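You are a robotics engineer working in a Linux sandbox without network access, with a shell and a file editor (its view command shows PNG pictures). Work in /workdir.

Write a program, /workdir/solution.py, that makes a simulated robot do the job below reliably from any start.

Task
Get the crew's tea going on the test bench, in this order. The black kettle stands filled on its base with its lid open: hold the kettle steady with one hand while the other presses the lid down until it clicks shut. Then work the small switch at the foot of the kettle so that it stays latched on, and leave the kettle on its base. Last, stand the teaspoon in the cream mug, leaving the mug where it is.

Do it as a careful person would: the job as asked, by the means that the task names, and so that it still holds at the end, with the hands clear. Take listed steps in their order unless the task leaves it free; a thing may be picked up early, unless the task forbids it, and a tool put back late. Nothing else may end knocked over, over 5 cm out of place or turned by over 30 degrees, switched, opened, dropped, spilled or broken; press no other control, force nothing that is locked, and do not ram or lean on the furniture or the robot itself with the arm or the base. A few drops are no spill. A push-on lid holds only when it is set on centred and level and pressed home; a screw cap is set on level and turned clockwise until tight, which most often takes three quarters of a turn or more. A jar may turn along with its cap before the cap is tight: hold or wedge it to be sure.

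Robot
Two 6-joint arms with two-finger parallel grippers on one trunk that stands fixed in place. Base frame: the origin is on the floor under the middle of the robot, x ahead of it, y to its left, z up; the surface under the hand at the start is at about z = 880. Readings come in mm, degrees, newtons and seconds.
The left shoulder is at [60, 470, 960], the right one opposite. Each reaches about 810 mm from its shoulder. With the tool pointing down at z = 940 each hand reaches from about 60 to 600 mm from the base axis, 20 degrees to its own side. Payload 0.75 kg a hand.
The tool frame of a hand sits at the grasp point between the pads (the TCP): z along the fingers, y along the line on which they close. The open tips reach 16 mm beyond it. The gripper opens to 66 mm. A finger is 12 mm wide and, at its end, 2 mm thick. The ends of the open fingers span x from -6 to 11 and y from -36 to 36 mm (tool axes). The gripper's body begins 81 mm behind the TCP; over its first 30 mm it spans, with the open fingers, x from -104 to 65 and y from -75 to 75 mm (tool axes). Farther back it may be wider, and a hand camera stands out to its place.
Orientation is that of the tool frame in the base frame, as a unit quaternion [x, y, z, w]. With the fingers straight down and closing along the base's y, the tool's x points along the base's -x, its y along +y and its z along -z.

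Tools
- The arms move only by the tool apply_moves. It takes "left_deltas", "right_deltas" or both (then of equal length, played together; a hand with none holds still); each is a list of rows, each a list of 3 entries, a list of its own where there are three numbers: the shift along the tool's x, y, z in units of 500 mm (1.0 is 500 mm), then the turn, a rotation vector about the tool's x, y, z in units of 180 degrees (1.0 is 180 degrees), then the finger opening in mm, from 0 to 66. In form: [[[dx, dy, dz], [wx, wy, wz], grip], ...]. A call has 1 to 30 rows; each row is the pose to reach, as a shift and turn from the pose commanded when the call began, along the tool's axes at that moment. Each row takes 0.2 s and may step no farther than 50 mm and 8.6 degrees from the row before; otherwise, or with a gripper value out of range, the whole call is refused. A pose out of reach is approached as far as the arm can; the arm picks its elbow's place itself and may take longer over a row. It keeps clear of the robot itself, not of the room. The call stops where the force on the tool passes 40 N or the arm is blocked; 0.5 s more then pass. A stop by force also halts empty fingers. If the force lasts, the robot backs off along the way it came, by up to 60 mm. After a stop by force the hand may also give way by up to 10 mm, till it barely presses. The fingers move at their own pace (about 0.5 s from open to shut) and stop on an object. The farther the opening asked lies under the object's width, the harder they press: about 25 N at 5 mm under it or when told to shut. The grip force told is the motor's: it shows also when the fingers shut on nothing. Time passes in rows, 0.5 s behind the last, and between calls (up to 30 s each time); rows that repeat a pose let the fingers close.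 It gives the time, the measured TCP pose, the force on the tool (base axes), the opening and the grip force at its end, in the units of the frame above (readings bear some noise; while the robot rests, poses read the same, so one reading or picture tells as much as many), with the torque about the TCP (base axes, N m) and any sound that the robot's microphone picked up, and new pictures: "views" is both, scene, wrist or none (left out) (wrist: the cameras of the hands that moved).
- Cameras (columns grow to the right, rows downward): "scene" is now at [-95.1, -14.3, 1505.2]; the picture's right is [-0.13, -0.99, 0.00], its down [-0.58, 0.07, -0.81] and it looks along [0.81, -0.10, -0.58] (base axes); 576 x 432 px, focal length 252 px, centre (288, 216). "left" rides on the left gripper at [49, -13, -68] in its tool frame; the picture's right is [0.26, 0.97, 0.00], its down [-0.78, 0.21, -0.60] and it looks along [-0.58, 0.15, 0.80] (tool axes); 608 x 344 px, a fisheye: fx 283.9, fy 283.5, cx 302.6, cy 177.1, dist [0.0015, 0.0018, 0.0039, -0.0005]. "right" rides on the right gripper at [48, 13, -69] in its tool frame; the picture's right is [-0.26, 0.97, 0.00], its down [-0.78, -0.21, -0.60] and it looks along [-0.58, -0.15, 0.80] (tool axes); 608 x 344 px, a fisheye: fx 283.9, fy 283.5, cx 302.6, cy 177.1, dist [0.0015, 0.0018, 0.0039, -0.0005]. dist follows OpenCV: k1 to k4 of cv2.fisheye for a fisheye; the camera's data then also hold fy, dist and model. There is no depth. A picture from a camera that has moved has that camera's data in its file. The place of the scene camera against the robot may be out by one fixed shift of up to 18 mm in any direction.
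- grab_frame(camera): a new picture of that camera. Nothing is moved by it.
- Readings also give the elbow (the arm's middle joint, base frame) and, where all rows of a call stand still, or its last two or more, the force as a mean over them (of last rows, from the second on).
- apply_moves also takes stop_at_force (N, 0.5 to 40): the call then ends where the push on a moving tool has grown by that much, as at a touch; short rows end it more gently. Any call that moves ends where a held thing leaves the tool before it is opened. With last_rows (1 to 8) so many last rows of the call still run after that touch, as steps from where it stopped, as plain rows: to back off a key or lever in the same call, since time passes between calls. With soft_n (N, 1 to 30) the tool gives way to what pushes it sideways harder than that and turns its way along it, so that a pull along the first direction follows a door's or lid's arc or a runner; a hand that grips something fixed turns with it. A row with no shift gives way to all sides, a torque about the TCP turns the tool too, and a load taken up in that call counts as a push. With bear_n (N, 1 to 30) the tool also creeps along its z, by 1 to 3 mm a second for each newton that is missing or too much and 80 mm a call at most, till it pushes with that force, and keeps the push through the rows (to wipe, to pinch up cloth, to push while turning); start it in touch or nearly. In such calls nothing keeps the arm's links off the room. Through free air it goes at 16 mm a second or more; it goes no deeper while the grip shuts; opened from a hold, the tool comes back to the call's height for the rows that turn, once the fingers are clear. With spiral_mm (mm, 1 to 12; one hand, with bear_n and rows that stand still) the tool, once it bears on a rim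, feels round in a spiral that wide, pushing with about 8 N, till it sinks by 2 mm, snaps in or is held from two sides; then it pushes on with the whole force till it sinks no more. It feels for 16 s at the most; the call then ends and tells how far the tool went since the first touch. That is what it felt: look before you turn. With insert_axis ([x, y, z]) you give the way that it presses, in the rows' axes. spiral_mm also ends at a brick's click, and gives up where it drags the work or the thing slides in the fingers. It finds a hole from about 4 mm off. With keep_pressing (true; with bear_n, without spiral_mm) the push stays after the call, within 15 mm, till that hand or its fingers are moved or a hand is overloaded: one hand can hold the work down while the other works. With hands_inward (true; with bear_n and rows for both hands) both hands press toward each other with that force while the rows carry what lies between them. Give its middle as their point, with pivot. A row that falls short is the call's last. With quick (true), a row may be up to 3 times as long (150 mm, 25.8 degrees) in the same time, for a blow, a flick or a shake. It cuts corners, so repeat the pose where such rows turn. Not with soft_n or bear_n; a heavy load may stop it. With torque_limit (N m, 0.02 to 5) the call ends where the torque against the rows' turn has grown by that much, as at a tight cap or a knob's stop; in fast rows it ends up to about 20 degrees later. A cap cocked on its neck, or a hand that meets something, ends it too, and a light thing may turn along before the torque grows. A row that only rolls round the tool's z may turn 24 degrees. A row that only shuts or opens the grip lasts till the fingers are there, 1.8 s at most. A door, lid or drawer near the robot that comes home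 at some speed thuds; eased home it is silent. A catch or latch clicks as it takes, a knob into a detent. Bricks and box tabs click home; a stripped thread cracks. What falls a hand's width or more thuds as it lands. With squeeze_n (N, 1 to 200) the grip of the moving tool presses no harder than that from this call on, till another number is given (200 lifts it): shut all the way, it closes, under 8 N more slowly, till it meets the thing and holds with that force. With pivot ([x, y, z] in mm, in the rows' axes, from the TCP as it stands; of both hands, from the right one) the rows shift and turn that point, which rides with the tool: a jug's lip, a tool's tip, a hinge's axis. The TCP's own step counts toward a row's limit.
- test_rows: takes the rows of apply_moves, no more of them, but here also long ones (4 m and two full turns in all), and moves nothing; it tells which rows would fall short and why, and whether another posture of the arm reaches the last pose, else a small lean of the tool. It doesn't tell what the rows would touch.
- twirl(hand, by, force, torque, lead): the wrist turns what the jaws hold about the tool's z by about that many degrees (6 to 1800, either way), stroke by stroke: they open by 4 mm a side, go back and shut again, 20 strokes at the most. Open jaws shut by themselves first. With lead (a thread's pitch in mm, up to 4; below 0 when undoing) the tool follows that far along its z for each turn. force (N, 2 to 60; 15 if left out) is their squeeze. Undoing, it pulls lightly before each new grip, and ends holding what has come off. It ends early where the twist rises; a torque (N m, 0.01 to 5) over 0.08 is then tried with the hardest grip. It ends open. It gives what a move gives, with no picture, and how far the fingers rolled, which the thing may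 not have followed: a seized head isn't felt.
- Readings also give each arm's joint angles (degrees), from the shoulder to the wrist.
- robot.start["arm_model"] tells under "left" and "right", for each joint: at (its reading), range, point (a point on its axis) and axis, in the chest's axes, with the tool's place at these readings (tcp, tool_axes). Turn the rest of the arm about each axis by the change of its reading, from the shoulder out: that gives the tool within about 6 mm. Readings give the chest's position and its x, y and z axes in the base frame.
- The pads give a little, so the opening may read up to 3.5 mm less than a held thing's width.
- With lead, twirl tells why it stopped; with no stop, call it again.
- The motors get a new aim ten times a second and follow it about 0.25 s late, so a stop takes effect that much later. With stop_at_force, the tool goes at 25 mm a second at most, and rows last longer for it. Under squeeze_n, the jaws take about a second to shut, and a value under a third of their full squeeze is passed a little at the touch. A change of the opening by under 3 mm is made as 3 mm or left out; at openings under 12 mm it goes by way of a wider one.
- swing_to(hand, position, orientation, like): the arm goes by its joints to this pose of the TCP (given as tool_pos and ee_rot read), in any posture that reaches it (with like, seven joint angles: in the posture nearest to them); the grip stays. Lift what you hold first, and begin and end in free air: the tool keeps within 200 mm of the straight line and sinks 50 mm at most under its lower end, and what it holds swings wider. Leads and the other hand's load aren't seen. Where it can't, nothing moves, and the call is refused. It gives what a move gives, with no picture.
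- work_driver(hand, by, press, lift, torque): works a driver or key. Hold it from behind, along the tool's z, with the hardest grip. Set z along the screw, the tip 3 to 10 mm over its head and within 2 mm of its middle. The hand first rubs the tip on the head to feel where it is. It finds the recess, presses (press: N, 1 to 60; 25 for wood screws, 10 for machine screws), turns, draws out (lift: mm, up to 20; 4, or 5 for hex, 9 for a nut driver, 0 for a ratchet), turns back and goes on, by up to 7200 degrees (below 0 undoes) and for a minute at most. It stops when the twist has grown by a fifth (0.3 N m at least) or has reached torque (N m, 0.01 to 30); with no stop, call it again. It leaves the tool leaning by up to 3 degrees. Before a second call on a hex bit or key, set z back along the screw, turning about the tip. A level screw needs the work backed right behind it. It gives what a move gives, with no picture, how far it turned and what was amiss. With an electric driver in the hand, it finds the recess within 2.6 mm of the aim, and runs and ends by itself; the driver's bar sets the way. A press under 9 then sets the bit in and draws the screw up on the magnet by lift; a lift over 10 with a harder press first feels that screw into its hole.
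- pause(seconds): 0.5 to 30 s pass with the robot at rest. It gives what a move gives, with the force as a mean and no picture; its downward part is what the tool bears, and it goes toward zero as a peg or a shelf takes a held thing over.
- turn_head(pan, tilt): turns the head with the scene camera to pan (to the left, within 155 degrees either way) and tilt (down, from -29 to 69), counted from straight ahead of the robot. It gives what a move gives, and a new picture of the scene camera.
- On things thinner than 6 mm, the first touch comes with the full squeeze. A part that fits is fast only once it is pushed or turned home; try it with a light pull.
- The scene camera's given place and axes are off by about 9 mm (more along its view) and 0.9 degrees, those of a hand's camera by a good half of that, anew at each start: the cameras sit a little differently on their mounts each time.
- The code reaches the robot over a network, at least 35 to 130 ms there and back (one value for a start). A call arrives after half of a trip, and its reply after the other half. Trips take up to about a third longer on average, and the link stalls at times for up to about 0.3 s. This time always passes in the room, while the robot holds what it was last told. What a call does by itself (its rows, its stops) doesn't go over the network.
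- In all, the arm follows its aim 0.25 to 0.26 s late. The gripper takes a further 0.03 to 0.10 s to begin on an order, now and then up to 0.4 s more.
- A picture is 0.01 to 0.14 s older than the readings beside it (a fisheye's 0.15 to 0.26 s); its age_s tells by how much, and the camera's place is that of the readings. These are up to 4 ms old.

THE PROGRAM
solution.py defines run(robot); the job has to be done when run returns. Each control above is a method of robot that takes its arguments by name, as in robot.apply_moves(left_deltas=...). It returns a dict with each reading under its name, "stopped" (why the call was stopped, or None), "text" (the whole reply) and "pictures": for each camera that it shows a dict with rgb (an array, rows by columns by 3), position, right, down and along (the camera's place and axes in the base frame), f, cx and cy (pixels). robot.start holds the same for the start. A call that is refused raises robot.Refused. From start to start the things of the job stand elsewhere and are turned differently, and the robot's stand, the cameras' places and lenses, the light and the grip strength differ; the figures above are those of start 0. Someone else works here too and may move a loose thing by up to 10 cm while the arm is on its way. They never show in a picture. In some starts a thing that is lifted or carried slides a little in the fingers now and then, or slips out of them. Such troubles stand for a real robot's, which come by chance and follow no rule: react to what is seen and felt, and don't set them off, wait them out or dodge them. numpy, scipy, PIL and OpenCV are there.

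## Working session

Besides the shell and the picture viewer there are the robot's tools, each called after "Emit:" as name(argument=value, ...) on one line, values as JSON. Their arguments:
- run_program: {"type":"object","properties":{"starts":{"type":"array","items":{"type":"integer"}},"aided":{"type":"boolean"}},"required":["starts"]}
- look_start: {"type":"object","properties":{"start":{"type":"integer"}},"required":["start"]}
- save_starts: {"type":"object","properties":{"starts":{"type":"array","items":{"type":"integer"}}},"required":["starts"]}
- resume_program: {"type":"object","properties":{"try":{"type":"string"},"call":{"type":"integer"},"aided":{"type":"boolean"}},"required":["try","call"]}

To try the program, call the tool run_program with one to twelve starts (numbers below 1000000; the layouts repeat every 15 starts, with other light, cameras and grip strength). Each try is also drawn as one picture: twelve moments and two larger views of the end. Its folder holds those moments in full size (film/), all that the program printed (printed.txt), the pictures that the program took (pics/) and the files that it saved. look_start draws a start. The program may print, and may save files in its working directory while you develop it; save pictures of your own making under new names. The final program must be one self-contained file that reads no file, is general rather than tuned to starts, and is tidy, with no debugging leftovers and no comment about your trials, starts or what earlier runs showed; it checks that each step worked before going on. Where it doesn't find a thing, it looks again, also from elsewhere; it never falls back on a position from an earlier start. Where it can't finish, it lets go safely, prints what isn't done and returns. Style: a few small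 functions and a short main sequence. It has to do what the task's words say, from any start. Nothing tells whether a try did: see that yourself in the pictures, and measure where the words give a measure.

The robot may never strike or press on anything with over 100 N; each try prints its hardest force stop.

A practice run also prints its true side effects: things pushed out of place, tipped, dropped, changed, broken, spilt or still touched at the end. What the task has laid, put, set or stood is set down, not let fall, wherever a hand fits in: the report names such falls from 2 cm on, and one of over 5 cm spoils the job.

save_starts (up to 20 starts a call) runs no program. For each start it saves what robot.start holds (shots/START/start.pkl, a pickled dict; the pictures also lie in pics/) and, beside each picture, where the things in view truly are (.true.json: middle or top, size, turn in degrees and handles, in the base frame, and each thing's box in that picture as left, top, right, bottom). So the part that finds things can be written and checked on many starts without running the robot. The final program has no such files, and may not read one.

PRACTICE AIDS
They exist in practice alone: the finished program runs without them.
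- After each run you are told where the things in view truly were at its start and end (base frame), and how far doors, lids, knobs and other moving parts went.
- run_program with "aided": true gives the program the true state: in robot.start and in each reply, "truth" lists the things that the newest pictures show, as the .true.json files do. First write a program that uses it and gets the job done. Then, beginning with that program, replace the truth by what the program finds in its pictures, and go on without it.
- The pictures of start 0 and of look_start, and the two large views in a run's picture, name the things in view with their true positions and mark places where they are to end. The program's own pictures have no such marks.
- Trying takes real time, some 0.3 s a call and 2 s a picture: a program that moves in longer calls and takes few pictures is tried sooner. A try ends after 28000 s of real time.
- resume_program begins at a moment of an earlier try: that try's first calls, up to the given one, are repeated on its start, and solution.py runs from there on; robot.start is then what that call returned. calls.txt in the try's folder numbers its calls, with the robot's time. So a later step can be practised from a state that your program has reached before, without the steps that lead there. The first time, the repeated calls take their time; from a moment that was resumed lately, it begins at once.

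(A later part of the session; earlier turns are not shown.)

```bash
cd /workdir && sed -n 520,1014p solution.py
```

```text
        if fully and len(path) < len(line):
            raise Trouble(f"the {self.side} hand cannot reach a pose it needs")
        self.follow(path, pace)

    def reach(self, pose, pace=35.0, within=2.0):
        """Move to a pose through free air, and correct what the soft joints leave over."""
        for _ in range(4):
            self.move(pose, pace=pace)
            if gap(self.pose, pose)[0] < within:
                break

    def press(self, poses, done):
        """Go down through poses till `done`, given how far the hand is held up, says so. Gives the last of them."""
        for pose in poses:
            self.move(pose, pace=5)
            if done((self.pose - pose)[2, 3]):
                break
        return pose

    def grip(self, opening, squeeze=200):
        self.opening = opening
        self.send([frame()], squeeze_n=squeeze)
        return self.width

    def look(self):
        picture = self.robot.grab_frame(camera=self.side)["pictures"][self.side]
        fingers = [apply(self.pose, part) for part in finger_shape(self.width)]
        return View(picture, self.camera, self.pose[:3, 3], fingers)

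    def at_home(self):
        return abs(self.joints - self.home).max() < 5

    def back_off(self):
        """Let go of all but a carried thing, back away and rise above the kettle."""
        if self.at_home():
            return
        if self.load is None:
            if self.opening < OPEN:
                self.grip(OPEN)
            self.move(self.pose @ shift(z=-100), pace=25, fully=False)
        if self.pose[2, 3] < BENCH + 265:
            self.move(shift(z=BENCH + 270 - self.pose[2, 3]) @ self.pose, fully=False)

    def go_home(self):
        if not self.at_home():
            self.back_off()
            self.follow(arched(self.joints, self.home))


# ---------------------------------------------------------------- the kettle

FIRST_LOOK = [20, 20, 15, 3, 3, 3, 3]  # how far off a guess may be: shift, heading, tilt of the hand
NEXT_LOOK = [10, 10, 10, 2, 2, 2, 2]
LAST_LOOK = [6, 6, 6, 1.5, 1.5, 1.5, 1.5]


def fit_open(view, guess, spread):
    return fit(view, view.light, kettle_shape(LID_OPEN), guess, spread, 4.5 * spread[0], rounds=3)


def fit_shut(view, guess, spread):
    return fit(view, view.light, kettle_shape(0), guess, spread, 4.5 * spread[0], rounds=3)


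def fit_lid(view, guess, spread):
    """Seen edge on, the lid has dark seams that would pass for its outline, so they are filled first."""
    image = cv2.morphologyEx(view.light, cv2.MORPH_CLOSE, cv2.getStructuringElement(cv2.MORPH_ELLIPSE, (7, 7)))
    return fit(view, image, kettle_shape(LID_OPEN), guess, spread, 4.5 * spread[0], tries=2, rounds=5)


def measure_kettle(arm, kettle, station, fitter, spread):
    """Measure the kettle from a station given in its own frame, and again while the result surprises."""
    for _ in range(4):
        guess = kettle
        arm.reach(guess @ station, within=8)
        view = arm.look()
        kettle, match = fitter(view, guess, spread)
        if match < 0.55:
            break
        if gap(guess @ station, kettle @ station)[0] < 2.3 * spread[0]:
            return kettle
    raise Trouble(f"the {arm.side} hand's camera does not show the kettle where it should be")


def hold_kettle(arm, kettle):
    """Grip the handle. Gives the kettle as this hand finds it."""
    grip = frame(HANDLE_GRIP) @ aim(90, 40, 180)
    arm.move(shift(30, 120, 40) @ frame(arm.pose[:3, 3]) @ aim(40, 60, 100))
    kettle = measure_kettle(arm, kettle, grip @ shift(z=-150), fit_open, FIRST_LOOK)
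    kettle = measure_kettle(arm, kettle, grip @ shift(z=-55), fit_open, LAST_LOOK)
    arm.reach(kettle @ grip, pace=12)
    if not 15 < arm.grip(0) < 32:
        raise Trouble("the kettle's handle is not between the fingers")
    return levelled(kettle, HANDLE_GRIP)


def on_knob(lid_angle, slant):
    """The tool's pose on the lid's knob, in the kettle's frame.

    `slant` is its angle to the open lid. The less that is, the farther out the fingers keep to clear the lid.
    """
    swivel, dip = np.interp(lid_angle, [30, LID_OPEN], [0, 12]), np.interp(lid_angle, [0, 45], [28, slant])
    return HINGE @ turn("x", lid_angle) @ frame(KNOB + (3 - slant / 5) * UP) @ aim(swivel, dip, 0) @ shift(-3.5, 0, -8)


def take_knob(arm, kettle):
    """Shut the fingers lightly on the open lid's knob. Gives the kettle as this hand finds it, and the slant."""
    station = shift(-130, 45, -5) @ on_knob(LID_OPEN, 0) @ turn("x", 35)
    arm.follow([arm.nearest(kettle @ shift(-20, 45, 40) @ station, arm.home + [80, 20, 0, -80, -20, 0], 3)[0]])
    kettle = measure_kettle(arm, kettle, station, fit_lid, FIRST_LOOK)
    for slant in range(10, -3, -2):
        if arm.solve([kettle @ shift(6, -4) @ on_knob(LID_OPEN, slant)], arm.joints):
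            break
    kettle = measure_kettle(arm, kettle, shift(-90, 15) @ on_knob(LID_OPEN, slant), fit_lid, NEXT_LOOK)
    for least in (22, 22, 18):  # the knob is 24 wide: less is felt where the fingers hold only its rim
        kettle = measure_kettle(arm, kettle, shift(-45) @ on_knob(LID_OPEN, slant), fit_lid, LAST_LOOK)
        arm.grip(50)
        arm.reach(kettle @ on_knob(LID_OPEN, slant), pace=10, within=3)
        if least < arm.grip(0, squeeze=6) < 27:
            return kettle, slant
        arm.grip(50)
    raise Trouble("the lid's knob is not between the fingers")


def shut_lid(survey, left, right):
    """The right hand holds the handle while the left one leads the lid down and presses it home."""
    left.go_home()
    if left.clicks + right.clicks:
        return
    kettle = hold_kettle(right, survey.find("open kettle"))
    kettle, slant = take_knob(left, kettle)
    try:
        left.move(*(kettle @ on_knob(angle, slant) for angle in range(76, 21, -6)), pace=12)
    except Trouble:
        if left.width > EMPTY:  # else the knob has slipped out, and the shut fingers press on it
            raise
    way_home = [kettle @ on_knob(angle, slant) for angle in range(16, -25, -4)]
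    left.press(way_home, lambda lag: lag > (2 if left.clicks else 15))
    left.grip(50)
    left.move(shift(z=40) @ left.pose, fully=False)
    if not left.clicks:
        raise Trouble("the lid did not click")


def lamp_lit(view, kettle):
    """Whether the switch glows blue."""
    blue = cv2.GaussianBlur(view.colour[..., 2] - view.colour[..., 0], (0, 0), 2.5)
    paddle = apply(kettle @ SWITCH, SWITCH_TOP + box(range(-20, 7), range(-12, 13), [-4]))
    return (view.sample(blue, paddle - view.eye) > np.median(blue) + 0.15).any()


def switch_on(survey, arm):
    """Press the switch down with the shut fingers till it clicks, and see that its lamp stays lit."""
    on_switch = SWITCH @ frame(SWITCH_TOP) @ aim(140, 52, 90) @ shift(-3.5, 0, -16)
    near = shift(z=8) @ on_switch @ shift(z=-45)
    kettle = measure_kettle(arm, survey.find("kettle"), shift(-175, 0, 180) @ aim(17, 52, 100), fit_shut, FIRST_LOOK)
    kettle = measure_kettle(arm, kettle, near, fit_shut, LAST_LOOK)
    if not lamp_lit(arm.look(), kettle):
        arm.grip(0)
        arm.reach(shift(z=22) @ kettle @ on_switch, pace=12, within=8)
        before, way_down = arm.clicks, [shift(z=z) @ kettle @ on_switch for z in range(8, -25, -4)]
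        arm.press(way_down, lambda lag: arm.clicks > before or lag > 10)
        arm.move(shift(z=22) @ kettle @ on_switch, kettle @ near)
        arm.grip(OPEN)
    if not lamp_lit(arm.look(), kettle):
        raise Trouble("the switch's lamp is not lit")
    arm.go_home()


# ---------------------------------------------------------------- the spoon

PINCH_AT = np.array([-32.0, 0.0, 0.0])  # where the fingertips meet the bench, in the spoon's frame
LIFT = 140.0
FLAT = 4.0  # at a smaller opening the handle is held by its faces rather than its edges
OVER_MUG = shift(z=MUG_HEIGHT + 30)
FINGERS = box([-5, 10], [-16, 16], [16])
HAND = np.vstack([box([-25, 22], [-48, 0, 48], [-40]), box([-104, -60, -20, 20, 65], [-75, -25, 25, 75], [-81, -115]),
                  ring(50, -160, n=8), ring(50, -215, n=8)])


def clearance(points, kettle, mug):
    """Least distance of points from the kettle and from the mug, whichever way its handle stands."""
    posts = [(kettle, 90, 30), (kettle, 75, 245), (kettle @ shift(y=-100), 38, 210),
             (kettle @ SWITCH @ shift(112), 20, 45), (mug, MUG_RADIUS, MUG_HEIGHT), (mug, 72, 80)]
    heights = points[:, 2] - BENCH
    return min(np.maximum(np.linalg.norm(points[:, :2] - foot[:2, 3], axis=1) - radius, heights - height).min()
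               for foot, radius, height in posts)


def crowding(arm, path, points, kettle, mug):
    """A cost that grows as the forearm, or points that ride with the tool, come near the kettle or the mug."""
    cost = 0
    for joints in path:
        pose, hinges, _ = arm.chain(joints)
        forearm = np.linspace(hinges[2], apply(pose, [0, 0, -200]), 6) - 60 * UP
        cost += max(0, 35 - clearance(np.vstack([apply(pose, points), forearm]), kettle, mug)) ** 2 / 6
    return cost


def pinch(lean, skew=0, cant=0):
    """The tool's pose at the spoon's handle, in the spoon's frame, with the fingertips on the bench."""
    return frame(PINCH_AT) @ turn("x", cant) @ aim(skew, 90 - lean, 0) @ shift(-8.5, 0, -16)


def swung(aside, down):
    """The spoon, in its own frame, swung about the pinch."""
    return frame(PINCH_AT) @ turn("z", aside) @ turn("y", down) @ frame(-PINCH_AT)


def standing(heading, load):
    """The tool's pose, in the mug's frame, that stands the spoon on the mug's floor."""
    spoon = turn("z", heading + 180) @ shift(10, 0, MUG_FLOOR + 4) @ turn("y", 78) @ frame(-SPOON_TIP)
    return spoon @ np.linalg.inv(load)


def sighting(heading, load):
    """A pose much like that one, from which the mug shows above the fingers and beside the spoon."""
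    dip = np.degrees(np.arcsin(-standing(heading, load)[2, 2]))
    return shift(z=MUG_HEIGHT) @ aim(heading, min(dip + 22, 60), 180) @ shift(20, -45, -160)


def plan_pinch(arm, spoon, kettle, mug):
    """The best lean, skew and cant for taking the spoon, and the joint angles above it."""
    least, plan = np.inf, None
    for skew, cant, lean, roll in product((0, 14, -14), (0, 14, -14), (10, 20, 0, 30, 37), (100, -100)):
        cost = (lean - 14) ** 2 / 10 + 20 * abs(skew) + 8 * abs(cant)
        if cost >= least:
            continue
        pose = spoon @ pinch(lean, skew, cant)
        poses = [pose @ shift(20, 0, -150), pose @ shift(z=-60), pose, shift(z=LIFT) @ pose]
        path = arm.solve(poses, arm.home + [45, 30, 0, 0, -30, roll], margin=8)
        if len(path) == len(poses) and min(joints[4] for joints in path) > 12:
            cost += crowding(arm, path, np.vstack([FINGERS, HAND]), kettle, mug)
            if cost < least:
                least, plan = cost, ((lean, skew, cant), path[0])
    if plan is None:
        raise Trouble("the spoon lies out of reach")
    return plan


def plan_standing(arm, kettle, mug):
    """The best heading for standing the spoon in the mug, and the joint angles from which to see the mug."""
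    plans, points = [], np.vstack([FINGERS, HAND, apply(arm.load, SPOON_TIP)])
    for heading in range(-30, 151, 15):
        pose = mug @ standing(heading, arm.load)
        poses = [mug @ sighting(heading, arm.load), OVER_MUG @ pose, pose]
        for roll in (130, -130):
            path = arm.solve(poses, arm.home + [30, 30, 0, 0.4 * roll, -50, roll], margin=8)
            if len(path) == len(poses) and min(joints[4] for joints in path) > 20:
                cost = crowding(arm, path, HAND[6:], kettle, mug)
                cost += crowding(arm, arched(arm.joints, path[0]), points, kettle, mug)
                plans.append((cost + abs(path[0] - arm.joints).sum() / 10 + abs(heading - 75) / 3, heading, path[0]))
    if not plans:
        raise Trouble("the mug stands out of reach")
    return min(plans, key=lambda plan: plan[0])[1:]


def handle_end(view, image, spoon):
    """How far along the spoon's axis the end of its handle shows from where it should be."""
    offsets = np.arange(40, -7, -1)
    line = apply(spoon, box(offsets + SPOON_END, [-2, 0, 2], [2])).reshape(-1, 3, 3)
    metal = np.nan_to_num(-2 * view.sample(image, line - view.eye).mean(1) - 0.5)
    return offsets[np.cumsum(metal + 0.01 * np.sign(offsets)).argmax()]


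def measure_spoon(view, guess, search):
    image = not_metal(view)
    spoon, match = fit(view, image, SPOON, guess, [10, 10, 1.5, 4, 2, 2, 2], search)
    if match < 0.42:
        raise Trouble("the hand's camera does not show the spoon where it should be")
    spoon = levelled(spoon @ shift(handle_end(view, image, spoon)), PINCH_AT)
    return shift(z=BENCH - spoon[2, 3]) @ spoon


def search_spoon(arm, guess):
    """The spoon's pose by the hand's camera, even if it has been moved."""
    view = arm.look()
    rough, match = spot_spoon(view, guess[:2, 3], (160, 160))
    if match < (0.25 if gap(rough, guess)[0] < 50 else 0.4):
        raise Trouble("the hand's camera does not show the spoon")
    return measure_spoon(view, rough, 12)


def pinch_spoon(arm, spoon, grasp):
    """Close in on the handle, lower the fingertips till they feel the bench or pass its edge, and shut them."""
    arm.reach(spoon @ grasp @ shift(z=-55), within=8)
    spoon = measure_spoon(arm.look(), spoon, 36)
    arm.opening = 38
    arm.reach(shift(z=13) @ spoon @ grasp, pace=18, within=6)
    pose = measure_spoon(arm.look(), spoon, 24) @ grasp
    arm.opening = 24
    arm.move(shift(z=6) @ pose, pace=5)
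    pressed = arm.press([shift(z=z) @ pose for z in range(2, -15, -4)], lambda lag: lag > 3)
    arm.send([np.linalg.inv(pressed) @ arm.pose] * 2)
    if not EMPTY < arm.grip(0) < 12:
        raise Trouble("the spoon is not between the fingers")


def lift_spoon(arm, load):
    """Lift the spoon. If the fingers have rolled it on its side, its bowl points aside: see which way."""
    arm.load, arm.taken_from = load, arm.joints
    arm.move(shift(z=LIFT) @ arm.pose, pace=20)
    check_load(arm)
    if arm.width < FLAT:
        view = arm.look()

        def match(way):
            rolled = frame(PINCH_AT + 7.4 * UP) @ turn("y", -5.3) @ turn("x", 90 * way) @ turn("y", 9.4)
            guess = arm.pose @ load @ rolled @ frame(-PINCH_AT - 4.5 * UP)
            return fit(view, not_metal(view), SPOON[1:3], guess, [1, 1, 1, 0.5, 0.5, 0.5, 0.5], 6, 1)[1]

        way, score = best_of((way, match(way)) for way in (1, -1))
        if score < 0.4:
            lay_back(arm)
            raise Trouble("the spoon has swung round in the fingers")
        arm.load = load @ swung(8.6 * way, -6)


def take_spoon(arm, spoon, kettle, mug):
    """Pick the spoon up, anew if it is moved, missed or lost."""
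    arm.back_off()
    for _ in range(5):
        angles, above = plan_pinch(arm, spoon, kettle, mug)
        arm.opening = OPEN
        arm.follow(arched(arm.joints, above))
        planned, spoon = spoon, search_spoon(arm, spoon)
        distance, angle = gap(planned, spoon)
        if distance > 45 or angle > 15:
            continue
        try:
            pinch_spoon(arm, spoon, pinch(*angles))
            return lift_spoon(arm, np.linalg.inv(pinch(angles[0])))
        except Trouble as trouble:
            if arm.load is not None:
                raise
            print(trouble)
            arm.grip(38)
            arm.move(spoon @ pinch(*angles) @ shift(z=-120), fully=False)
    raise Trouble("the spoon could not be picked up")


def lay_back(arm):
    """Put a held spoon down where it was taken."""
    if arm.load is not None:
        place = arm.chain(arm.taken_from)[0]
        arm.follow(arched(arm.joints, arm.nearest(shift(z=LIFT) @ place, arm.taken_from, 1)[0]))
        arm.move(shift(z=6) @ place, pace=14)
        arm.grip(34)
        arm.load = None


def check_load(arm):
    if arm.load is None:
        raise Trouble("the spoon has slipped from the fingers")


def measure_load(arm, view):
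    """How the spoon has swung in the fingers: through the gap between them, its bowl is a glittering patch."""
    if arm.width < FLAT:
        return arm.load
    glitter = np.minimum(abs(cv2.Laplacian(cv2.GaussianBlur(view.colour[..., 1], (0, 0), 1), cv2.CV_32F)) / 0.04, 1)
    side = np.sign(apply(np.linalg.inv(arm.pose @ arm.load), view.eye)[1])
    strips = SPOON_BOWL + box([-16, -8, 0, 8, 16, 36, 42, 48], -side * np.arange(-3, 19, 1.5), [0]).reshape(8, -1, 3)

    def match(load):
        seen = np.nan_to_num(view.sample(glitter, apply(arm.pose @ load, strips) - view.eye))
        on_bowl, past_tip = seen[:5].mean(0), seen[5:].mean(0)
        return np.convolve(on_bowl - past_tip, np.full(5, 0.2), "valid").max()

    loads = [arm.load @ swung(0, down) for down in range(-15, 31)]
    load, score = best_of((load, match(load) - gap(load, arm.load)[1] / 100) for load in loads)
    return load if score > 0.6 else arm.load


def measure_mug(view, guess):
    mug, match = fit(view, view.not_cream, MUG, guess, [20, 20, 15, 0.01, 2, 2, 2], search=90, tries=4)
    if match < 0.6:
        raise Trouble("the hand's camera does not show the mug where it should be")
    return levelled(mug, MUG_HEIGHT * UP)


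def look_past_spoon(arm):
    check_load(arm)
    view = arm.look()
    view.hiders += [apply(arm.pose @ arm.load, part) for part in SPOON]
    return view


def mug_below(view, mug):
    """Whether the mug's colour shows past the fingers and the spoon, where its mouth should be."""
    mouth = apply(mug, lathe(*((radius, MUG_HEIGHT) for radius in range(4, 48, 2)))) - view.eye
    for part in view.hiders:
        mouth = mouth[(unit(mouth) @ cone(part - view.eye)[1].T).max(1) > 0]
    yellow = cv2.GaussianBlur(view.colour[..., 1] - view.colour[..., 2], (0, 0), 1.5)
    seen = view.sample(yellow - np.median(yellow), mouth)
    return np.sum(seen > 0.07) >= np.isfinite(seen).sum() // 30


def spoon_shows(view, mug):
    """Whether a thin line crosses the mug's far inside wall."""
    away = np.degrees(np.arctan2(*(mug[:3, 3] - view.eye)[1::-1]))
    wall = [ring(MUG_RADIUS - 4, z, n=200)[60:141] for z in range(62, 88, 3)]
    shade = view.sample(view.colour[..., 1], apply(frame(mug[:3, 3]) @ turn("z", away - 180), wall) - view.eye)
    lines = np.nan_to_num(abs(2 * shade[:, 4:-4] - shade[:, :-8] - shade[:, 8:]))
    return np.median(lines.max(1)) > 0.16


def fetch_spoon(survey, arm):
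    """Hold the spoon upright beside the mug. Gives the mug as this hand finds it, and the hand's heading."""
    kettle, mug = survey.find("kettle"), survey.find("mug")
    if arm.load is None:
        take_spoon(arm, survey.find("spoon"), kettle, mug)
    heading, joints = plan_standing(arm, kettle, mug)
    arm.follow(arched(arm.joints, joints))
    return measure_mug(look_past_spoon(arm), mug), heading


def carry_over_mug(arm, mug, heading):
    """Bring the spoon over the mug. Gives the mug, and the tool's pose for standing the spoon in it."""
    for again in range(3):
        arm.reach(mug @ sighting(heading, arm.load), within=8)
        view = look_past_spoon(arm)
        before, mug = mug, measure_mug(view, mug)
        off_bench = mug[2, 3] - BENCH  # partly true for this hand, and partly a trick of its camera's lean
        pose = shift(z=-off_bench / 2) @ mug @ standing(heading, measure_load(arm, view))
        arm.reach(OVER_MUG @ pose, within=4)
        if mug_below(look_past_spoon(arm), mug) or again and gap(before, mug)[0] < 12:
            return mug, pose
    raise Trouble("the mug does not stay under the spoon")


def stand_spoon(survey, arm):
    """Lower the spoon into the mug, let go, and see that it stands there."""
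    mug, pose = carry_over_mug(arm, *fetch_spoon(survey, arm))
    try:
        arm.move(pose, pace=12)
    except Trouble:
        if arm.load is not None:  # else it may have slid into the mug, which is looked at below
            raise
    arm.grip(30)
    arm.load = None
    arm.move(shift(z=50) @ arm.pose @ shift(z=-75), pace=18, fully=False)
    arm.grip(OPEN)
    view = arm.look()
    if not spoon_shows(view, measure_mug(view, mug)):
        raise Trouble("the spoon does not show in the mug")
    arm.move(arm.pose @ shift(z=-80), fully=False)


# ---------------------------------------------------------------- the job

STEPS = ["shutting the lid", "switching the kettle on", "standing the spoon in the mug"]


def attempt(step, survey, *arms):
    """Run a step, and afresh with new pictures if it goes wrong. Tells whether it worked."""
    for _ in range(5):
        try:
            step(survey, *arms)
            return True
        except (Trouble, survey.robot.Refused) as trouble:
            print(trouble)
            survey.forget()
            if isinstance(trouble, NotFound):
                break
    return False


def give_up(survey):
    survey.clear_view()
    lay_back(survey.right)
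    survey.clear_view()


def do_steps(survey, left, right):
    """Gives the steps that are left undone."""
    if not attempt(shut_lid, survey, left, right):
        return STEPS
    attempt(fetch_spoon, survey, right)  # picked up early, so that the job ends before the kettle boils
    if not attempt(switch_on, survey, left):
        return STEPS[1:]
    if not attempt(stand_spoon, survey, right):
        return STEPS[2:]
    return []


def run(robot):
    left, right = Arm(robot, "left"), Arm(robot, "right")
    survey = Survey(robot, left, right)
    undone = do_steps(survey, left, right)
    if undone:
        attempt(give_up, survey)
        print("Not done:", ", ".join(undone))
    else:
        print("The lid is shut, the kettle was switched on and the spoon stands in the mug.")
```

Emit:
run_program(starts=[165,166,167,168,169,170,171,172])

```text
start 165: the program ran to its end; ended at 154 s after 80 calls; force stops 0; side effects: none; picture: runs/054_start165/film.png
truly, at the start (base frame, mm): kettle middle [420.0, 69.0, 994.0], turned -90.0 degrees; kettle lid middle [421.0, 47.0, 1152.0], turned to 81.7 degrees (shut 0.0, open 82.0); kettle switch middle [323.0, 45.0, 918.0], turned to 0.0 degrees (shut 0.0, open 14.0); teaspoon middle [413.0, -152.0, 887.0], turned -23.0 degrees; mug middle [367.0, -311.0, 927.0], turned -53.0 degrees; heat gun middle [599.0, 414.0, 908.0], turned -90.0 degrees; lid middle [660.0, -630.0, 1023.0], turned -90.0 degrees; chain link middle [614.0, -431.0, 890.0], turned to 0.0 degrees (shut -50.0, open 50.0); chain link middle [617.0, -415.0, 890.0], turned to -0.0 degrees (shut -50.0, open 50.0); chain offcut middle [622.0, -392.0, 890.0], turned -101.0 degrees; piston middle [560.0, 700.0, 902.0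], turned -90.0 degrees; chain link middle [626.0, -369.0, 890.0], turned to -0.0 degrees (shut -50.0, open 50.0); brake fluid bottle middle [660.0, -630.0, 954.0], turned -90.0 degrees
truly, at the end (base frame, mm): kettle middle [419.0, 71.0, 994.0], turned -90.0 degrees; kettle lid middle [419.0, 99.0, 1095.0], turned to -0.0 degrees (shut 0.0, open 82.0); kettle switch middle [323.0, 47.0, 909.0], turned to 14.0 degrees (shut 0.0, open 14.0); teaspoon middle [352.0, -273.0, 952.0], turned -103.0 degrees; mug middle [367.0, -311.0, 927.0], turned -53.0 degrees; chain link middle [614.0, -431.0, 890.0], turned to 0.0 degrees (shut -50.0, open 50.0); chain link middle [617.0, -415.0, 890.0], turned to -0.0 degrees (shut -50.0, open 50.0); heat gun middle [599.0, 414.0, 908.0], turned -90.0 degrees; chain offcut middle [622.0, -392.0, 890.0], turned -101.0 degrees; chain link middle [626.0, -369.0, 890.0], turned to -0.0 degrees (shut -50.0, open 50.0); fairing fastener middle [590.0, -264.0, 886.0], turned -62.0 degrees; lid middle [660.0, -630.0, 1023.0], turned -90.0 degrees; piston middle [560.0, 700.0, 902.0], turned -90.0 degrees; chain link middle [685.0, -369.0, 890.0], turned to 0.0 degrees (shut -50.0, open 50.0); chain offcut middle [689.0, -392.0, 890.0], turned -81.0 degrees; fairing fastener middle [650.0, -252.0, 886.0], turned -76.0 degrees
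truly, parts that move: kettle lid turns from 0 (shut) to 82 (open) degrees: 81.7 at the start, -0 to 81.8 on the way, -0 at the end; kettle switch turns from 0 (shut) to 14 (open) degrees: 0 at the start, 0 to 14 on the way, 14 at the end; chain link turns from -50 (shut) to 50 (open) degrees: 0 at the start, 0 to 0 on the way, 0 at the end; chain link turns from -50 (shut) to 50 (open) degrees: -0 at the start, -0 to -0 on the way, -0 at the end; chain link turns from -50 (shut) to 50 (open) degrees: -0 at the start, -0 to -0 on the way, -0 at the end; chain link turns from -50 (shut) to 50 (open) degrees: -0 at the start, -0 to -0 on the way, -0 at the end; heat gun trigger slides from 0 (shut) to 4 (open) mm: -0 at the start, -0 to -0 on the way, -0 at the end; gauge power switch turns from 0 (shut) to 90 (open) degrees: 0 at the start, 0 to 0 on the way, 0 at the end
The lid is shut, the kettle was switched on and the spoon stands in the mug.

start 166: the program ran to its end; ended at 152 s after 81 calls; force stops 0; side effects: none; picture: runs/054_start166/film.png
truly, at the start (base frame, mm): kettle middle [420.0, 69.0, 994.0], turned -90.0 degrees; kettle lid middle [421.0, 47.0, 1152.0], turned to 81.7 degrees (shut 0.0, open 82.0); kettle switch middle [323.0, 45.0, 918.0], turned to 0.0 degrees (shut 0.0, open 14.0); teaspoon middle [293.0, -183.0, 887.0], turned 59.0 degrees; mug middle [441.0, -138.0, 927.0], turned -68.0 degrees; heat gun middle [599.0, 414.0, 908.0], turned -90.0 degrees; chain link middle [614.0, -431.0, 890.0], turned to 0.0 degrees (shut -50.0, open 50.0); lid middle [660.0, -630.0, 1023.0], turned -90.0 degrees; chain link middle [617.0, -415.0, 890.0], turned to -0.0 degrees (shut -50.0, open 50.0); chain offcut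 middle [622.0, -392.0, 890.0], turned -101.0 degrees; piston middle [560.0, 700.0, 902.0], turned -90.0 degrees; chain link middle [626.0, -369.0, 890.0], turned to -0.0 degrees (shut -50.0, open 50.0); brake fluid bottle middle [660.0, -630.0, 954.0], turned -90.0 degrees; fairing fastener middle [590.0, -264.0, 886.0], turned -62.0 degrees
truly, at the end (base frame, mm): kettle middle [421.0, 70.0, 994.0], turned -91.0 degrees; kettle lid middle [422.0, 98.0, 1095.0], turned to -0.0 degrees (shut 0.0, open 82.0); kettle switch middle [325.0, 48.0, 909.0], turned to 14.0 degrees (shut 0.0, open 14.0); teaspoon middle [435.0, -101.0, 950.0], turned -102.0 degrees; mug middle [441.0, -138.0, 927.0], turned -68.0 degrees; fairing fastener middle [590.0, -264.0, 886.0], turned -62.0 degrees; fairing fastener middle [650.0, -252.0, 886.0], turned -76.0 degrees; ride height shim middle [545.0, -40.0, 883.0], turned -90.0 degrees; used brake pad middle [621.0, -80.0, 883.0], turned -102.0 degrees; heat gun trigger middle [578.0, 444.0, 907.0], slid to -0.0 (shut 0.0, open 4.0); heat gun middle [599.0, 414.0, 908.0], turned -90.0 degrees; fairing fastener middle [710.0, -240.0, 886.0], turned -90.0 degrees; kettle base middle [420.0, 100.0, 891.0], turned -90.0 degrees; brake pad middle [701.0, -70.0, 884.0], turned -85.0 degrees; piston middle [560.0, 700.0, 902.0], turned -90.0 degrees; data logger middle [610.0, 70.0, 919.0], turned -82.0 degrees
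truly, parts that move: kettle lid turns from 0 (shut) to 82 (open) degrees: 81.7 at the start, -0 to 82 on the way, -0 at the end; kettle switch turns from 0 (shut) to 14 (open) degrees: 0 at the start, 0 to 14 on the way, 14 at the end; chain link turns from -50 (shut) to 50 (open) degrees: 0 at the start, 0 to 0 on the way, 0 at the end; chain link turns from -50 (shut) to 50 (open) degrees: -0 at the start, -0 to -0 on the way, -0 at the end; chain link turns from -50 (shut) to 50 (open) degrees: -0 at the start, -0 to -0 on the way, -0 at the end; chain link turns from -50 (shut) to 50 (open) degrees: -0 at the start, -0 to -0 on the way, -0 at the end; heat gun trigger slides from 0 (shut) to 4 (open) mm: -0 at the start, -0 to -0 on the way, -0 at the end; chain link turns from -50 (shut) to 50 (open) degrees: 0 at the start, 0 to 0 on the way, 0 at the end
The lid is shut, the kettle was switched on and the spoon stands in the mug.

start 167: the program ran to its end; ended at 154 s after 83 calls; force stops 0; side effects: none; picture: runs/054_start167/film.png
truly, at the start (base frame, mm): kettle middle [470.0, 69.0, 994.0], turned -90.0 degrees; kettle lid middle [471.0, 47.0, 1152.0], turned to 81.7 degrees (shut 0.0, open 82.0); kettle switch middle [373.0, 45.0, 918.0], turned to 0.0 degrees (shut 0.0, open 14.0); teaspoon middle [356.0, -170.0, 887.0], turned -34.0 degrees; mug middle [504.0, -247.0, 927.0], turned 19.0 degrees; heat gun middle [649.0, 414.0, 908.0], turned -90.0 degrees
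truly, at the end (base frame, mm): kettle middle [471.0, 67.0, 994.0], turned -91.0 degrees; kettle lid middle [472.0, 95.0, 1095.0], turned to -0.0 degrees (shut 0.0, open 82.0); kettle switch middle [375.0, 45.0, 909.0], turned to 14.0 degrees (shut 0.0, open 14.0); teaspoon middle [486.0, -233.0, 950.0], turned -97.0 degrees; mug middle [504.0, -247.0, 927.0], turned 19.0 degrees; chain link middle [664.0, -431.0, 890.0], turned to 0.0 degrees (shut -50.0, open 50.0); chain link middle [667.0, -415.0, 890.0], turned to -0.0 degrees (shut -50.0, open 50.0); chain offcut middle [672.0, -392.0, 890.0], turned -101.0 degrees; fairing fastener middle [640.0, -264.0, 886.0], turned -62.0 degrees; fairing fastener middle [700.0, -252.0, 886.0], turned -76.0 degrees; lid middle [710.0, -630.0, 1023.0], turned -90.0 degrees; sample cup middle [740.0, -530.0, 903.0], turned -90.0 degrees; brake fluid bottle middle [710.0, -630.0, 954.0], turned -90.0 degrees; fairing fastener middle [760.0, -240.0, 886.0], turned -90.0 degrees; heat gun trigger middle [628.0, 444.0, 907.0], slid to -0.0 (shut 0.0, open 4.0); heat gun middle [649.0, 414.0, 908.0], turned -90.0 degrees
truly, parts that move: kettle lid turns from 0 (shut) to 82 (open) degrees: 81.7 at the start, -0 to 82 on the way, -0 at the end; kettle switch turns from 0 (shut) to 14 (open) degrees: 0 at the start, 0 to 14 on the way, 14 at the end; chain link turns from -50 (shut) to 50 (open) degrees: -0 at the start, -0 to -0 on the way, 0 at the end; gauge power switch turns from 0 (shut) to 90 (open) degrees: 0 at the start, 0 to 0 on the way, 0 at the end; heat gun trigger slides from 0 (shut) to 4 (open) mm: -0 at the start, -0 to -0 on the way, -0 at the end; chain link turns from -50 (shut) to 50 (open) degrees: -0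 at the start, -0 to -0 on the way, -0 at the end; chain link turns from -50 (shut) to 50 (open) degrees: -0 at the start, -0 to -0 on the way, -0 at the end; chain link turns from -50 (shut) to 50 (open) degrees: 0 at the start, 0 to 0 on the way, 0 at the end
The lid is shut, the kettle was switched on and the spoon stands in the mug.

start 168: the program ran to its end; ended at 157 s after 80 calls; force stops 0; side effects: none; picture: runs/054_start168/film.png
truly, at the start (base frame, mm): kettle middle [520.0, 19.0, 994.0], turned -90.0 degrees; kettle lid middle [521.0, -3.0, 1152.0], turned to 81.7 degrees (shut 0.0, open 82.0); kettle switch middle [423.0, -5.0, 918.0], turned to 0.0 degrees (shut 0.0, open 14.0); teaspoon middle [386.0, -207.0, 887.0], turned -64.0 degrees; mug middle [547.0, -329.0, 927.0], turned -82.0 degrees
truly, at the end (base frame, mm): kettle middle [521.0, 19.0, 994.0], turned -89.0 degrees; kettle lid middle [521.0, 47.0, 1095.0], turned to -0.0 degrees (shut 0.0, open 82.0); kettle switch middle [426.0, -6.0, 909.0], turned to 14.0 degrees (shut 0.0, open 14.0); teaspoon middle [553.0, -292.0, 951.0], turned -97.0 degrees; mug middle [547.0, -329.0, 927.0], turned -82.0 degrees; chain link middle [714.0, -481.0, 890.0], turned to 0.0 degrees (shut -50.0, open 50.0); chain link middle [717.0, -465.0, 890.0], turned to -0.0 degrees (shut -50.0, open 50.0); chain offcut middle [722.0, -442.0, 890.0], turned -101.0 degrees; chain link middle [726.0, -419.0, 890.0], turned to -0.0 degrees (shut -50.0, open 50.0); fairing fastener middle [690.0, -314.0, 886.0], turned -62.0 degrees; lid middle [760.0, -680.0, 1023.0], turned -90.0 degrees; fairing fastener middle [750.0, -302.0, 886.0], turned -76.0 degrees; sample cup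 middle [790.0, -580.0, 903.0], turned -90.0 degrees; brake fluid bottle middle [760.0, -680.0, 954.0], turned -90.0 degrees; fairing fastener middle [810.0, -290.0, 886.0], turned -90.0 degrees; workshop rag middle [650.0, -790.0, 883.0], its own corners [[570.0, -729.0, 881.0], [570.0, -735.0, 883.0], [573.0, -735.0, 884.0], [577.0, -730.0, 886.0]], 27% lying open
truly, parts that move: kettle lid turns from 0 (shut) to 82 (open) degrees: 81.7 at the start, -0 to 81.9 on the way, -0 at the end; kettle switch turns from 0 (shut) to 14 (open) degrees: 0 at the start, 0 to 14 on the way, 14 at the end; chain link turns from -50 (shut) to 50 (open) degrees: -0 at the start, -0 to -0 on the way, -0 at the end; chain link turns from -50 (shut) to 50 (open) degrees: -0 at the start, -0 to -0 on the way, -0 at the end; chain link turns from -50 (shut) to 50 (open) degrees: -0 at the start, -0 to -0 on the way, -0 at the end; download button slides from 0 (shut) to 4 (open) mm: -0 at the start, -0 to -0 on the way, -0 at the end; gauge power switch turns from 0 (shut) to 90 (open) degrees: 0 at the start, 0 to 0 on the way, 0 at the end; chain link turns from -50 (shut) to 50 (open) degrees: 0 at the start, 0 to 0 on the way, 0 at the end
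The lid is shut, the kettle was switched on and the spoon stands in the mug.

start 169: the program ran to its end; ended at 155 s after 81 calls; force stops 0; side effects: none; picture: runs/054_start169/film.png
truly, at the start (base frame, mm): kettle middle [370.0, 69.0, 994.0], turned -90.0 degrees; kettle lid middle [371.0, 47.0, 1152.0], turned to 81.7 degrees (shut 0.0, open 82.0); kettle switch middle [273.0, 45.0, 918.0], turned to 0.0 degrees (shut 0.0, open 14.0); teaspoon middle [310.0, -215.0, 887.0], turned -70.0 degrees; mug middle [411.0, -138.0, 927.0], turned -95.0 degrees; heat gun trigger middle [528.0, 444.0, 907.0], slid to -0.0 (shut 0.0, open 4.0); heat gun middle [549.0, 414.0, 908.0], turned -90.0 degrees; lid middle [610.0, -630.0, 1023.0], turned -90.0 degrees; chain link middle [564.0, -431.0, 890.0], turned to 0.0 degrees (shut -50.0, open 50.0); chain link middle [567.0, -415.0, 890.0], turned to -0.0 degrees (shut -50.0, open 50.0); chain offcut middle [572.0, -392.0, 890.0], turned -101.0 degrees; chain link middle [576.0, -369.0, 890.0], turned to -0.0 degrees (shut -50.0, open 50.0); piston middle [510.0, 700.0, 902.0], turned -90.0 degrees; brake fluid bottle middle [610.0, -630.0, 954.0], turned -90.0 degrees; tool battery pack middle [580.0, 290.0, 911.0], turned -86.0 degrees; fairing fastener middle [540.0, -264.0, 886.0], turned -62.0 degrees
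truly, at the end (base frame, mm): kettle middle [372.0, 69.0, 994.0], turned -90.0 degrees; kettle lid middle [372.0, 97.0, 1095.0], turned to -0.0 degrees (shut 0.0, open 82.0); kettle switch middle [276.0, 45.0, 909.0], turned to 14.0 degrees (shut 0.0, open 14.0); teaspoon middle [422.0, -104.0, 949.0], turned -94.0 degrees; mug middle [411.0, -138.0, 927.0], turned -95.0 degrees; fairing fastener middle [540.0, -264.0, 886.0], turned -62.0 degrees; fairing fastener middle [600.0, -252.0, 886.0], turned -76.0 degrees; chain link middle [564.0, -431.0, 890.0], turned to 0.0 degrees (shut -50.0, open 50.0); ride height shim middle [495.0, -40.0, 883.0], turned -90.0 degrees; used brake pad middle [571.0, -80.0, 883.0], turned -102.0 degrees; heat gun trigger middle [528.0, 444.0, 907.0], slid to -0.0 (shut 0.0, open 4.0); fairing fastener middle [660.0, -240.0, 886.0], turned -90.0 degrees; heat gun middle [549.0, 414.0, 908.0], turned -90.0 degrees; brake pad middle [651.0, -70.0, 884.0], turned -85.0 degrees; piston middle [510.0, 700.0, 902.0], turned -90.0 degrees; sample cup middle [640.0, -530.0, 903.0], turned -90.0 degrees
truly, parts that move: kettle lid turns from 0 (shut) to 82 (open) degrees: 81.7 at the start, -0 to 81.8 on the way, -0 at the end; kettle switch turns from 0 (shut) to 14 (open) degrees: 0 at the start, 0 to 14 on the way, 14 at the end; heat gun trigger slides from 0 (shut) to 4 (open) mm: -0 at the start, -0 to -0 on the way, -0 at the end; chain link turns from -50 (shut) to 50 (open) degrees: 0 at the start, 0 to 0 on the way, 0 at the end; chain link turns from -50 (shut) to 50 (open) degrees: -0 at the start, -0 to -0 on the way, -0 at the end; chain link turns from -50 (shut) to 50 (open) degrees: -0 at the start, -0 to -0 on the way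, -0 at the end; chain link turns from -50 (shut) to 50 (open) degrees: -0 at the start, -0 to -0 on the way, 0 at the end; chain link turns from -50 (shut) to 50 (open) degrees: 0 at the start, 0 to 0 on the way, 0 at the end
The lid is shut, the kettle was switched on and the spoon stands in the mug.

start 170: the program ran to its end; ended at 159 s after 79 calls; force stops 0; side effects: none; picture: runs/054_start170/film.png
truly, at the start (base frame, mm): kettle middle [370.0, 69.0, 994.0], turned -90.0 degrees; kettle lid middle [371.0, 47.0, 1152.0], turned to 81.7 degrees (shut 0.0, open 82.0); kettle switch middle [273.0, 45.0, 918.0], turned to 0.0 degrees (shut 0.0, open 14.0); teaspoon middle [245.0, -203.0, 887.0], turned 112.0 degrees; mug middle [427.0, -189.0, 927.0], turned 110.0 degrees; heat gun trigger middle [528.0, 444.0, 907.0], slid to -0.0 (shut 0.0, open 4.0); heat gun middle [549.0, 414.0, 908.0], turned -90.0 degrees; lid middle [610.0, -630.0, 1023.0], turned -90.0 degrees; chain link middle [564.0, -431.0, 890.0], turned to 0.0 degrees (shut -50.0, open 50.0); chain link middle [567.0, -415.0, 890.0], turned to -0.0 degrees (shut -50.0, open 50.0); chain offcut middle [572.0, -392.0, 890.0], turned -101.0 degrees; chain link middle [576.0, -369.0, 890.0], turned to -0.0 degrees (shut -50.0, open 50.0); piston middle [510.0, 700.0, 902.0], turned -90.0 degrees; brake fluid bottle middle [610.0, -630.0, 954.0], turned -90.0 degrees; tool battery pack middle [580.0, 290.0, 911.0], turned -86.0 degrees; sleeved sensor adaptor middle [595.0, 615.0, 886.0], turned -86.0 degrees
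truly, at the end (base frame, mm): kettle middle [372.0, 67.0, 994.0], turned -89.0 degrees; kettle lid middle [372.0, 95.0, 1095.0], turned to -0.0 degrees (shut 0.0, open 82.0); kettle switch middle [277.0, 43.0, 909.0], turned to 14.0 degrees (shut 0.0, open 14.0); teaspoon middle [442.0, -182.0, 952.0], turned -146.0 degrees; mug middle [427.0, -189.0, 927.0], turned 110.0 degrees; fairing fastener middle [540.0, -264.0, 886.0], turned -62.0 degrees; chain link middle [576.0, -369.0, 890.0], turned to -0.0 degrees (shut -50.0, open 50.0); chain offcut middle [572.0, -392.0, 890.0], turned -101.0 degrees; chain link middle [567.0, -415.0, 890.0], turned to -0.0 degrees (shut -50.0, open 50.0); chain link middle [564.0, -431.0, 890.0], turned to 0.0 degrees (shut -50.0, open 50.0); fairing fastener middle [600.0, -252.0, 886.0], turned -76.0 degrees; fairing fastener middle [660.0, -240.0, 886.0], turned -90.0 degrees; heat gun trigger middle [528.0, 444.0, 907.0], slid to -0.0 (shut 0.0, open 4.0); heat gun middle [549.0, 414.0, 908.0], turned -90.0 degrees; sample cup middle [640.0, -530.0, 903.0], turned -90.0 degrees; lid middle [610.0, -630.0, 1023.0], turned -90.0 degrees
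truly, parts that move: kettle lid turns from 0 (shut) to 82 (open) degrees: 81.7 at the start, -0 to 81.9 on the way, -0 at the end; kettle switch turns from 0 (shut) to 14 (open) degrees: 0 at the start, 0 to 14 on the way, 14 at the end; heat gun trigger slides from 0 (shut) to 4 (open) mm: -0 at the start, -0 to -0 on the way, -0 at the end; chain link turns from -50 (shut) to 50 (open) degrees: 0 at the start, 0 to 0 on the way, 0 at the end; chain link turns from -50 (shut) to 50 (open) degrees: -0 at the start, -0 to -0 on the way, -0 at the end; chain link turns from -50 (shut) to 50 (open) degrees: -0 at the start, -0 to -0 on the way, -0 at the end; chain link turns from -50 (shut) to 50 (open) degrees: -0 at the start, -0 to -0 on the way, -0 at the end; rivet press lever turns from 0 (shut) to 80 (open) degrees: -0 at the start, -0 to -0 on the way, -0 at the end
The lid is shut, the kettle was switched on and the spoon stands in the mug.

start 171: the program ran to its end; ended at 164 s after 84 calls; force stops 0; side effects: none; picture: runs/054_start171/film.png
truly, at the start (base frame, mm): kettle middle [420.0, 119.0, 994.0], turned -90.0 degrees; kettle lid middle [421.0, 97.0, 1152.0], turned to 81.7 degrees (shut 0.0, open 82.0); kettle switch middle [323.0, 95.0, 918.0], turned to 0.0 degrees (shut 0.0, open 14.0); teaspoon middle [273.0, -15.0, 887.0], turned 89.0 degrees; mug middle [413.0, -130.0, 927.0], turned 90.0 degrees; heat gun middle [599.0, 464.0, 908.0], turned -90.0 degrees; lid middle [660.0, -580.0, 1023.0], turned -90.0 degrees; chain link middle [614.0, -381.0, 890.0], turned to 0.0 degrees (shut -50.0, open 50.0); workshop rag middle [550.0, -690.0, 883.0], its own corners [[470.0, -629.0, 881.0], [470.0, -635.0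, 883.0], [473.0, -635.0, 884.0], [477.0, -630.0, 886.0]], 27% lying open; brake fluid bottle middle [660.0, -580.0, 954.0], turned -90.0 degrees; tool battery pack middle [630.0, 340.0, 911.0], turned -86.0 degrees; kettle base middle [420.0, 150.0, 891.0], turned -90.0 degrees; chain offcut middle [622.0, -342.0, 890.0], turned -101.0 degrees; chain link middle [626.0, -319.0, 890.0], turned to -0.0 degrees (shut -50.0, open 50.0)
truly, at the end (base frame, mm): kettle middle [419.0, 116.0, 994.0], turned -90.0 degrees; kettle lid middle [419.0, 144.0, 1095.0], turned to -0.0 degrees (shut 0.0, open 82.0); kettle switch middle [323.0, 93.0, 909.0], turned to 14.0 degrees (shut 0.0, open 14.0); teaspoon middle [406.0, -125.0, 952.0], turned -63.0 degrees; mug middle [412.0, -131.0, 927.0], turned 87.0 degrees; fairing fastener middle [590.0, -214.0, 886.0], turned -62.0 degrees; chain link middle [626.0, -319.0, 890.0], turned to -0.0 degrees (shut -50.0, open 50.0); chain offcut middle [622.0, -342.0, 890.0], turned -101.0 degrees; fairing fastener middle [650.0, -202.0, 886.0], turned -76.0 degrees; chain offcut middle [689.0, -342.0, 890.0], turned -81.0 degrees; fairing fastener middle [710.0, -190.0, 886.0], turned -90.0 degrees; used brake pad middle [621.0, -30.0, 883.0], turned -102.0 degrees; ride height shim middle [545.0, 10.0, 883.0], turned -90.0 degrees; sample cup middle [690.0, -480.0, 903.0], turned -90.0 degrees; lid middle [660.0, -580.0, 1023.0], turned -90.0 degrees; heat gun trigger middle [578.0, 494.0, 907.0], slid to -0.0 (shut 0.0, open 4.0)
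truly, parts that move: kettle lid turns from 0 (shut) to 82 (open) degrees: 81.7 at the start, -0 to 82 on the way, -0 at the end; kettle switch turns from 0 (shut) to 14 (open) degrees: 0 at the start, 0 to 14 on the way, 14 at the end; chain link turns from -50 (shut) to 50 (open) degrees: 0 at the start, 0 to 0 on the way, 0 at the end; chain link turns from -50 (shut) to 50 (open) degrees: -0 at the start, -0 to -0 on the way, -0 at the end; chain link turns from -50 (shut) to 50 (open) degrees: 0 at the start, 0 to 0 on the way, -0 at the end; heat gun trigger slides from 0 (shut) to 4 (open) mm: -0 at the start, -0 to -0 on the way, -0 at the end; gauge power switch turns from 0 (shut) to 90 (open) degrees: 0 at the start, 0 to 0 on the way, 0 at the end; chain link turns from -50 (shut) to 50 (open) degrees: -0 at the start, -0 to -0 on the way, -0 at the end
The lid is shut, the kettle was switched on and the spoon stands in the mug.

start 172: the program ran to its end; ended at 166 s after 87 calls; force stops 0; side effects: none; picture: runs/054_start172/film.png
truly, at the start (base frame, mm): kettle middle [370.0, 119.0, 994.0], turned -90.0 degrees; kettle lid middle [371.0, 97.0, 1152.0], turned to 81.7 degrees (shut 0.0, open 82.0); kettle switch middle [273.0, 95.0, 918.0], turned to 0.0 degrees (shut 0.0, open 14.0); teaspoon middle [362.0, -87.0, 887.0], turned -160.0 degrees; mug middle [394.0, -253.0, 927.0], turned -168.0 degrees; heat gun trigger middle [528.0, 494.0, 907.0], slid to -0.0 (shut 0.0, open 4.0); heat gun middle [549.0, 464.0, 908.0], turned -90.0 degrees; lid middle [610.0, -580.0, 1023.0], turned -90.0 degrees; chain link middle [564.0, -381.0, 890.0], turned to 0.0 degrees (shut -50.0, open 50.0); brake fluid bottle middle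 [610.0, -580.0, 954.0], turned -90.0 degrees; chain link middle [567.0, -365.0, 890.0], turned to -0.0 degrees (shut -50.0, open 50.0); tool battery pack middle [580.0, 340.0, 911.0], turned -86.0 degrees; workshop rag middle [500.0, -690.0, 883.0], its own corners [[420.0, -629.0, 881.0], [420.0, -635.0, 883.0], [423.0, -635.0, 884.0], [427.0, -630.0, 886.0]], 27% lying open; chain offcut middle [572.0, -342.0, 890.0], turned -101.0 degrees; kettle base middle [370.0, 150.0, 891.0], turned -90.0 degrees; sample cup middle [640.0, -480.0, 903.0], turned -90.0 degrees
truly, at the end (base frame, mm): kettle middle [366.0, 118.0, 994.0], turned -89.0 degrees; kettle lid middle [366.0, 146.0, 1095.0], turned to -0.0 degrees (shut 0.0, open 82.0); kettle switch middle [271.0, 92.0, 908.0], turned to 14.0 degrees (shut 0.0, open 14.0); teaspoon middle [415.0, -228.0, 950.0], turned -97.0 degrees; mug middle [393.0, -250.0, 927.0], turned -168.0 degrees; chain link middle [564.0, -381.0, 890.0], turned to 0.0 degrees (shut -50.0, open 50.0); chain link middle [567.0, -365.0, 890.0], turned to -0.0 degrees (shut -50.0, open 50.0); chain offcut middle [572.0, -342.0, 890.0], turned -101.0 degrees; chain link middle [576.0, -319.0, 890.0], turned to -0.0 degrees (shut -50.0, open 50.0); fairing fastener middle [540.0, -214.0, 886.0], turned -62.0 degrees; lid middle [610.0, -580.0, 1023.0], turned -90.0 degrees; chain offcut middle [639.0, -342.0, 890.0], turned -81.0 degrees; sample cup middle [640.0, -480.0, 903.0], turned -90.0 degrees; brake fluid bottle middle [610.0, -580.0, 954.0], turned -90.0 degrees; heat gun middle [549.0, 464.0, 908.0], turned -90.0 degrees; fairing fastener middle [600.0, -202.0, 886.0], turned -76.0 degrees
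truly, parts that move: kettle lid turns from 0 (shut) to 82 (open) degrees: 81.7 at the start, -0 to 81.9 on the way, -0 at the end; kettle switch turns from 0 (shut) to 14 (open) degrees: 0 at the start, 0 to 14 on the way, 14 at the end; heat gun trigger slides from 0 (shut) to 4 (open) mm: -0 at the start, -0 to -0 on the way, -0 at the end; chain link turns from -50 (shut) to 50 (open) degrees: 0 at the start, 0 to 0 on the way, 0 at the end; chain link turns from -50 (shut) to 50 (open) degrees: -0 at the start, -0 to -0 on the way, -0 at the end; chain link turns from -50 (shut) to 50 (open) degrees: -0 at the start, -0 to -0 on the way, -0 at the end; chain link turns from -50 (shut) to 50 (open) degrees: 0 at the start, 0 to 0 on the way, 0 at the end; rivet press lever turns from 0 (shut) to 80 (open) degrees: -0 at the start, -0 to -0 on the way, -0 at the end
The lid is shut, the kettle was switched on and the spoon stands in the mug.
```

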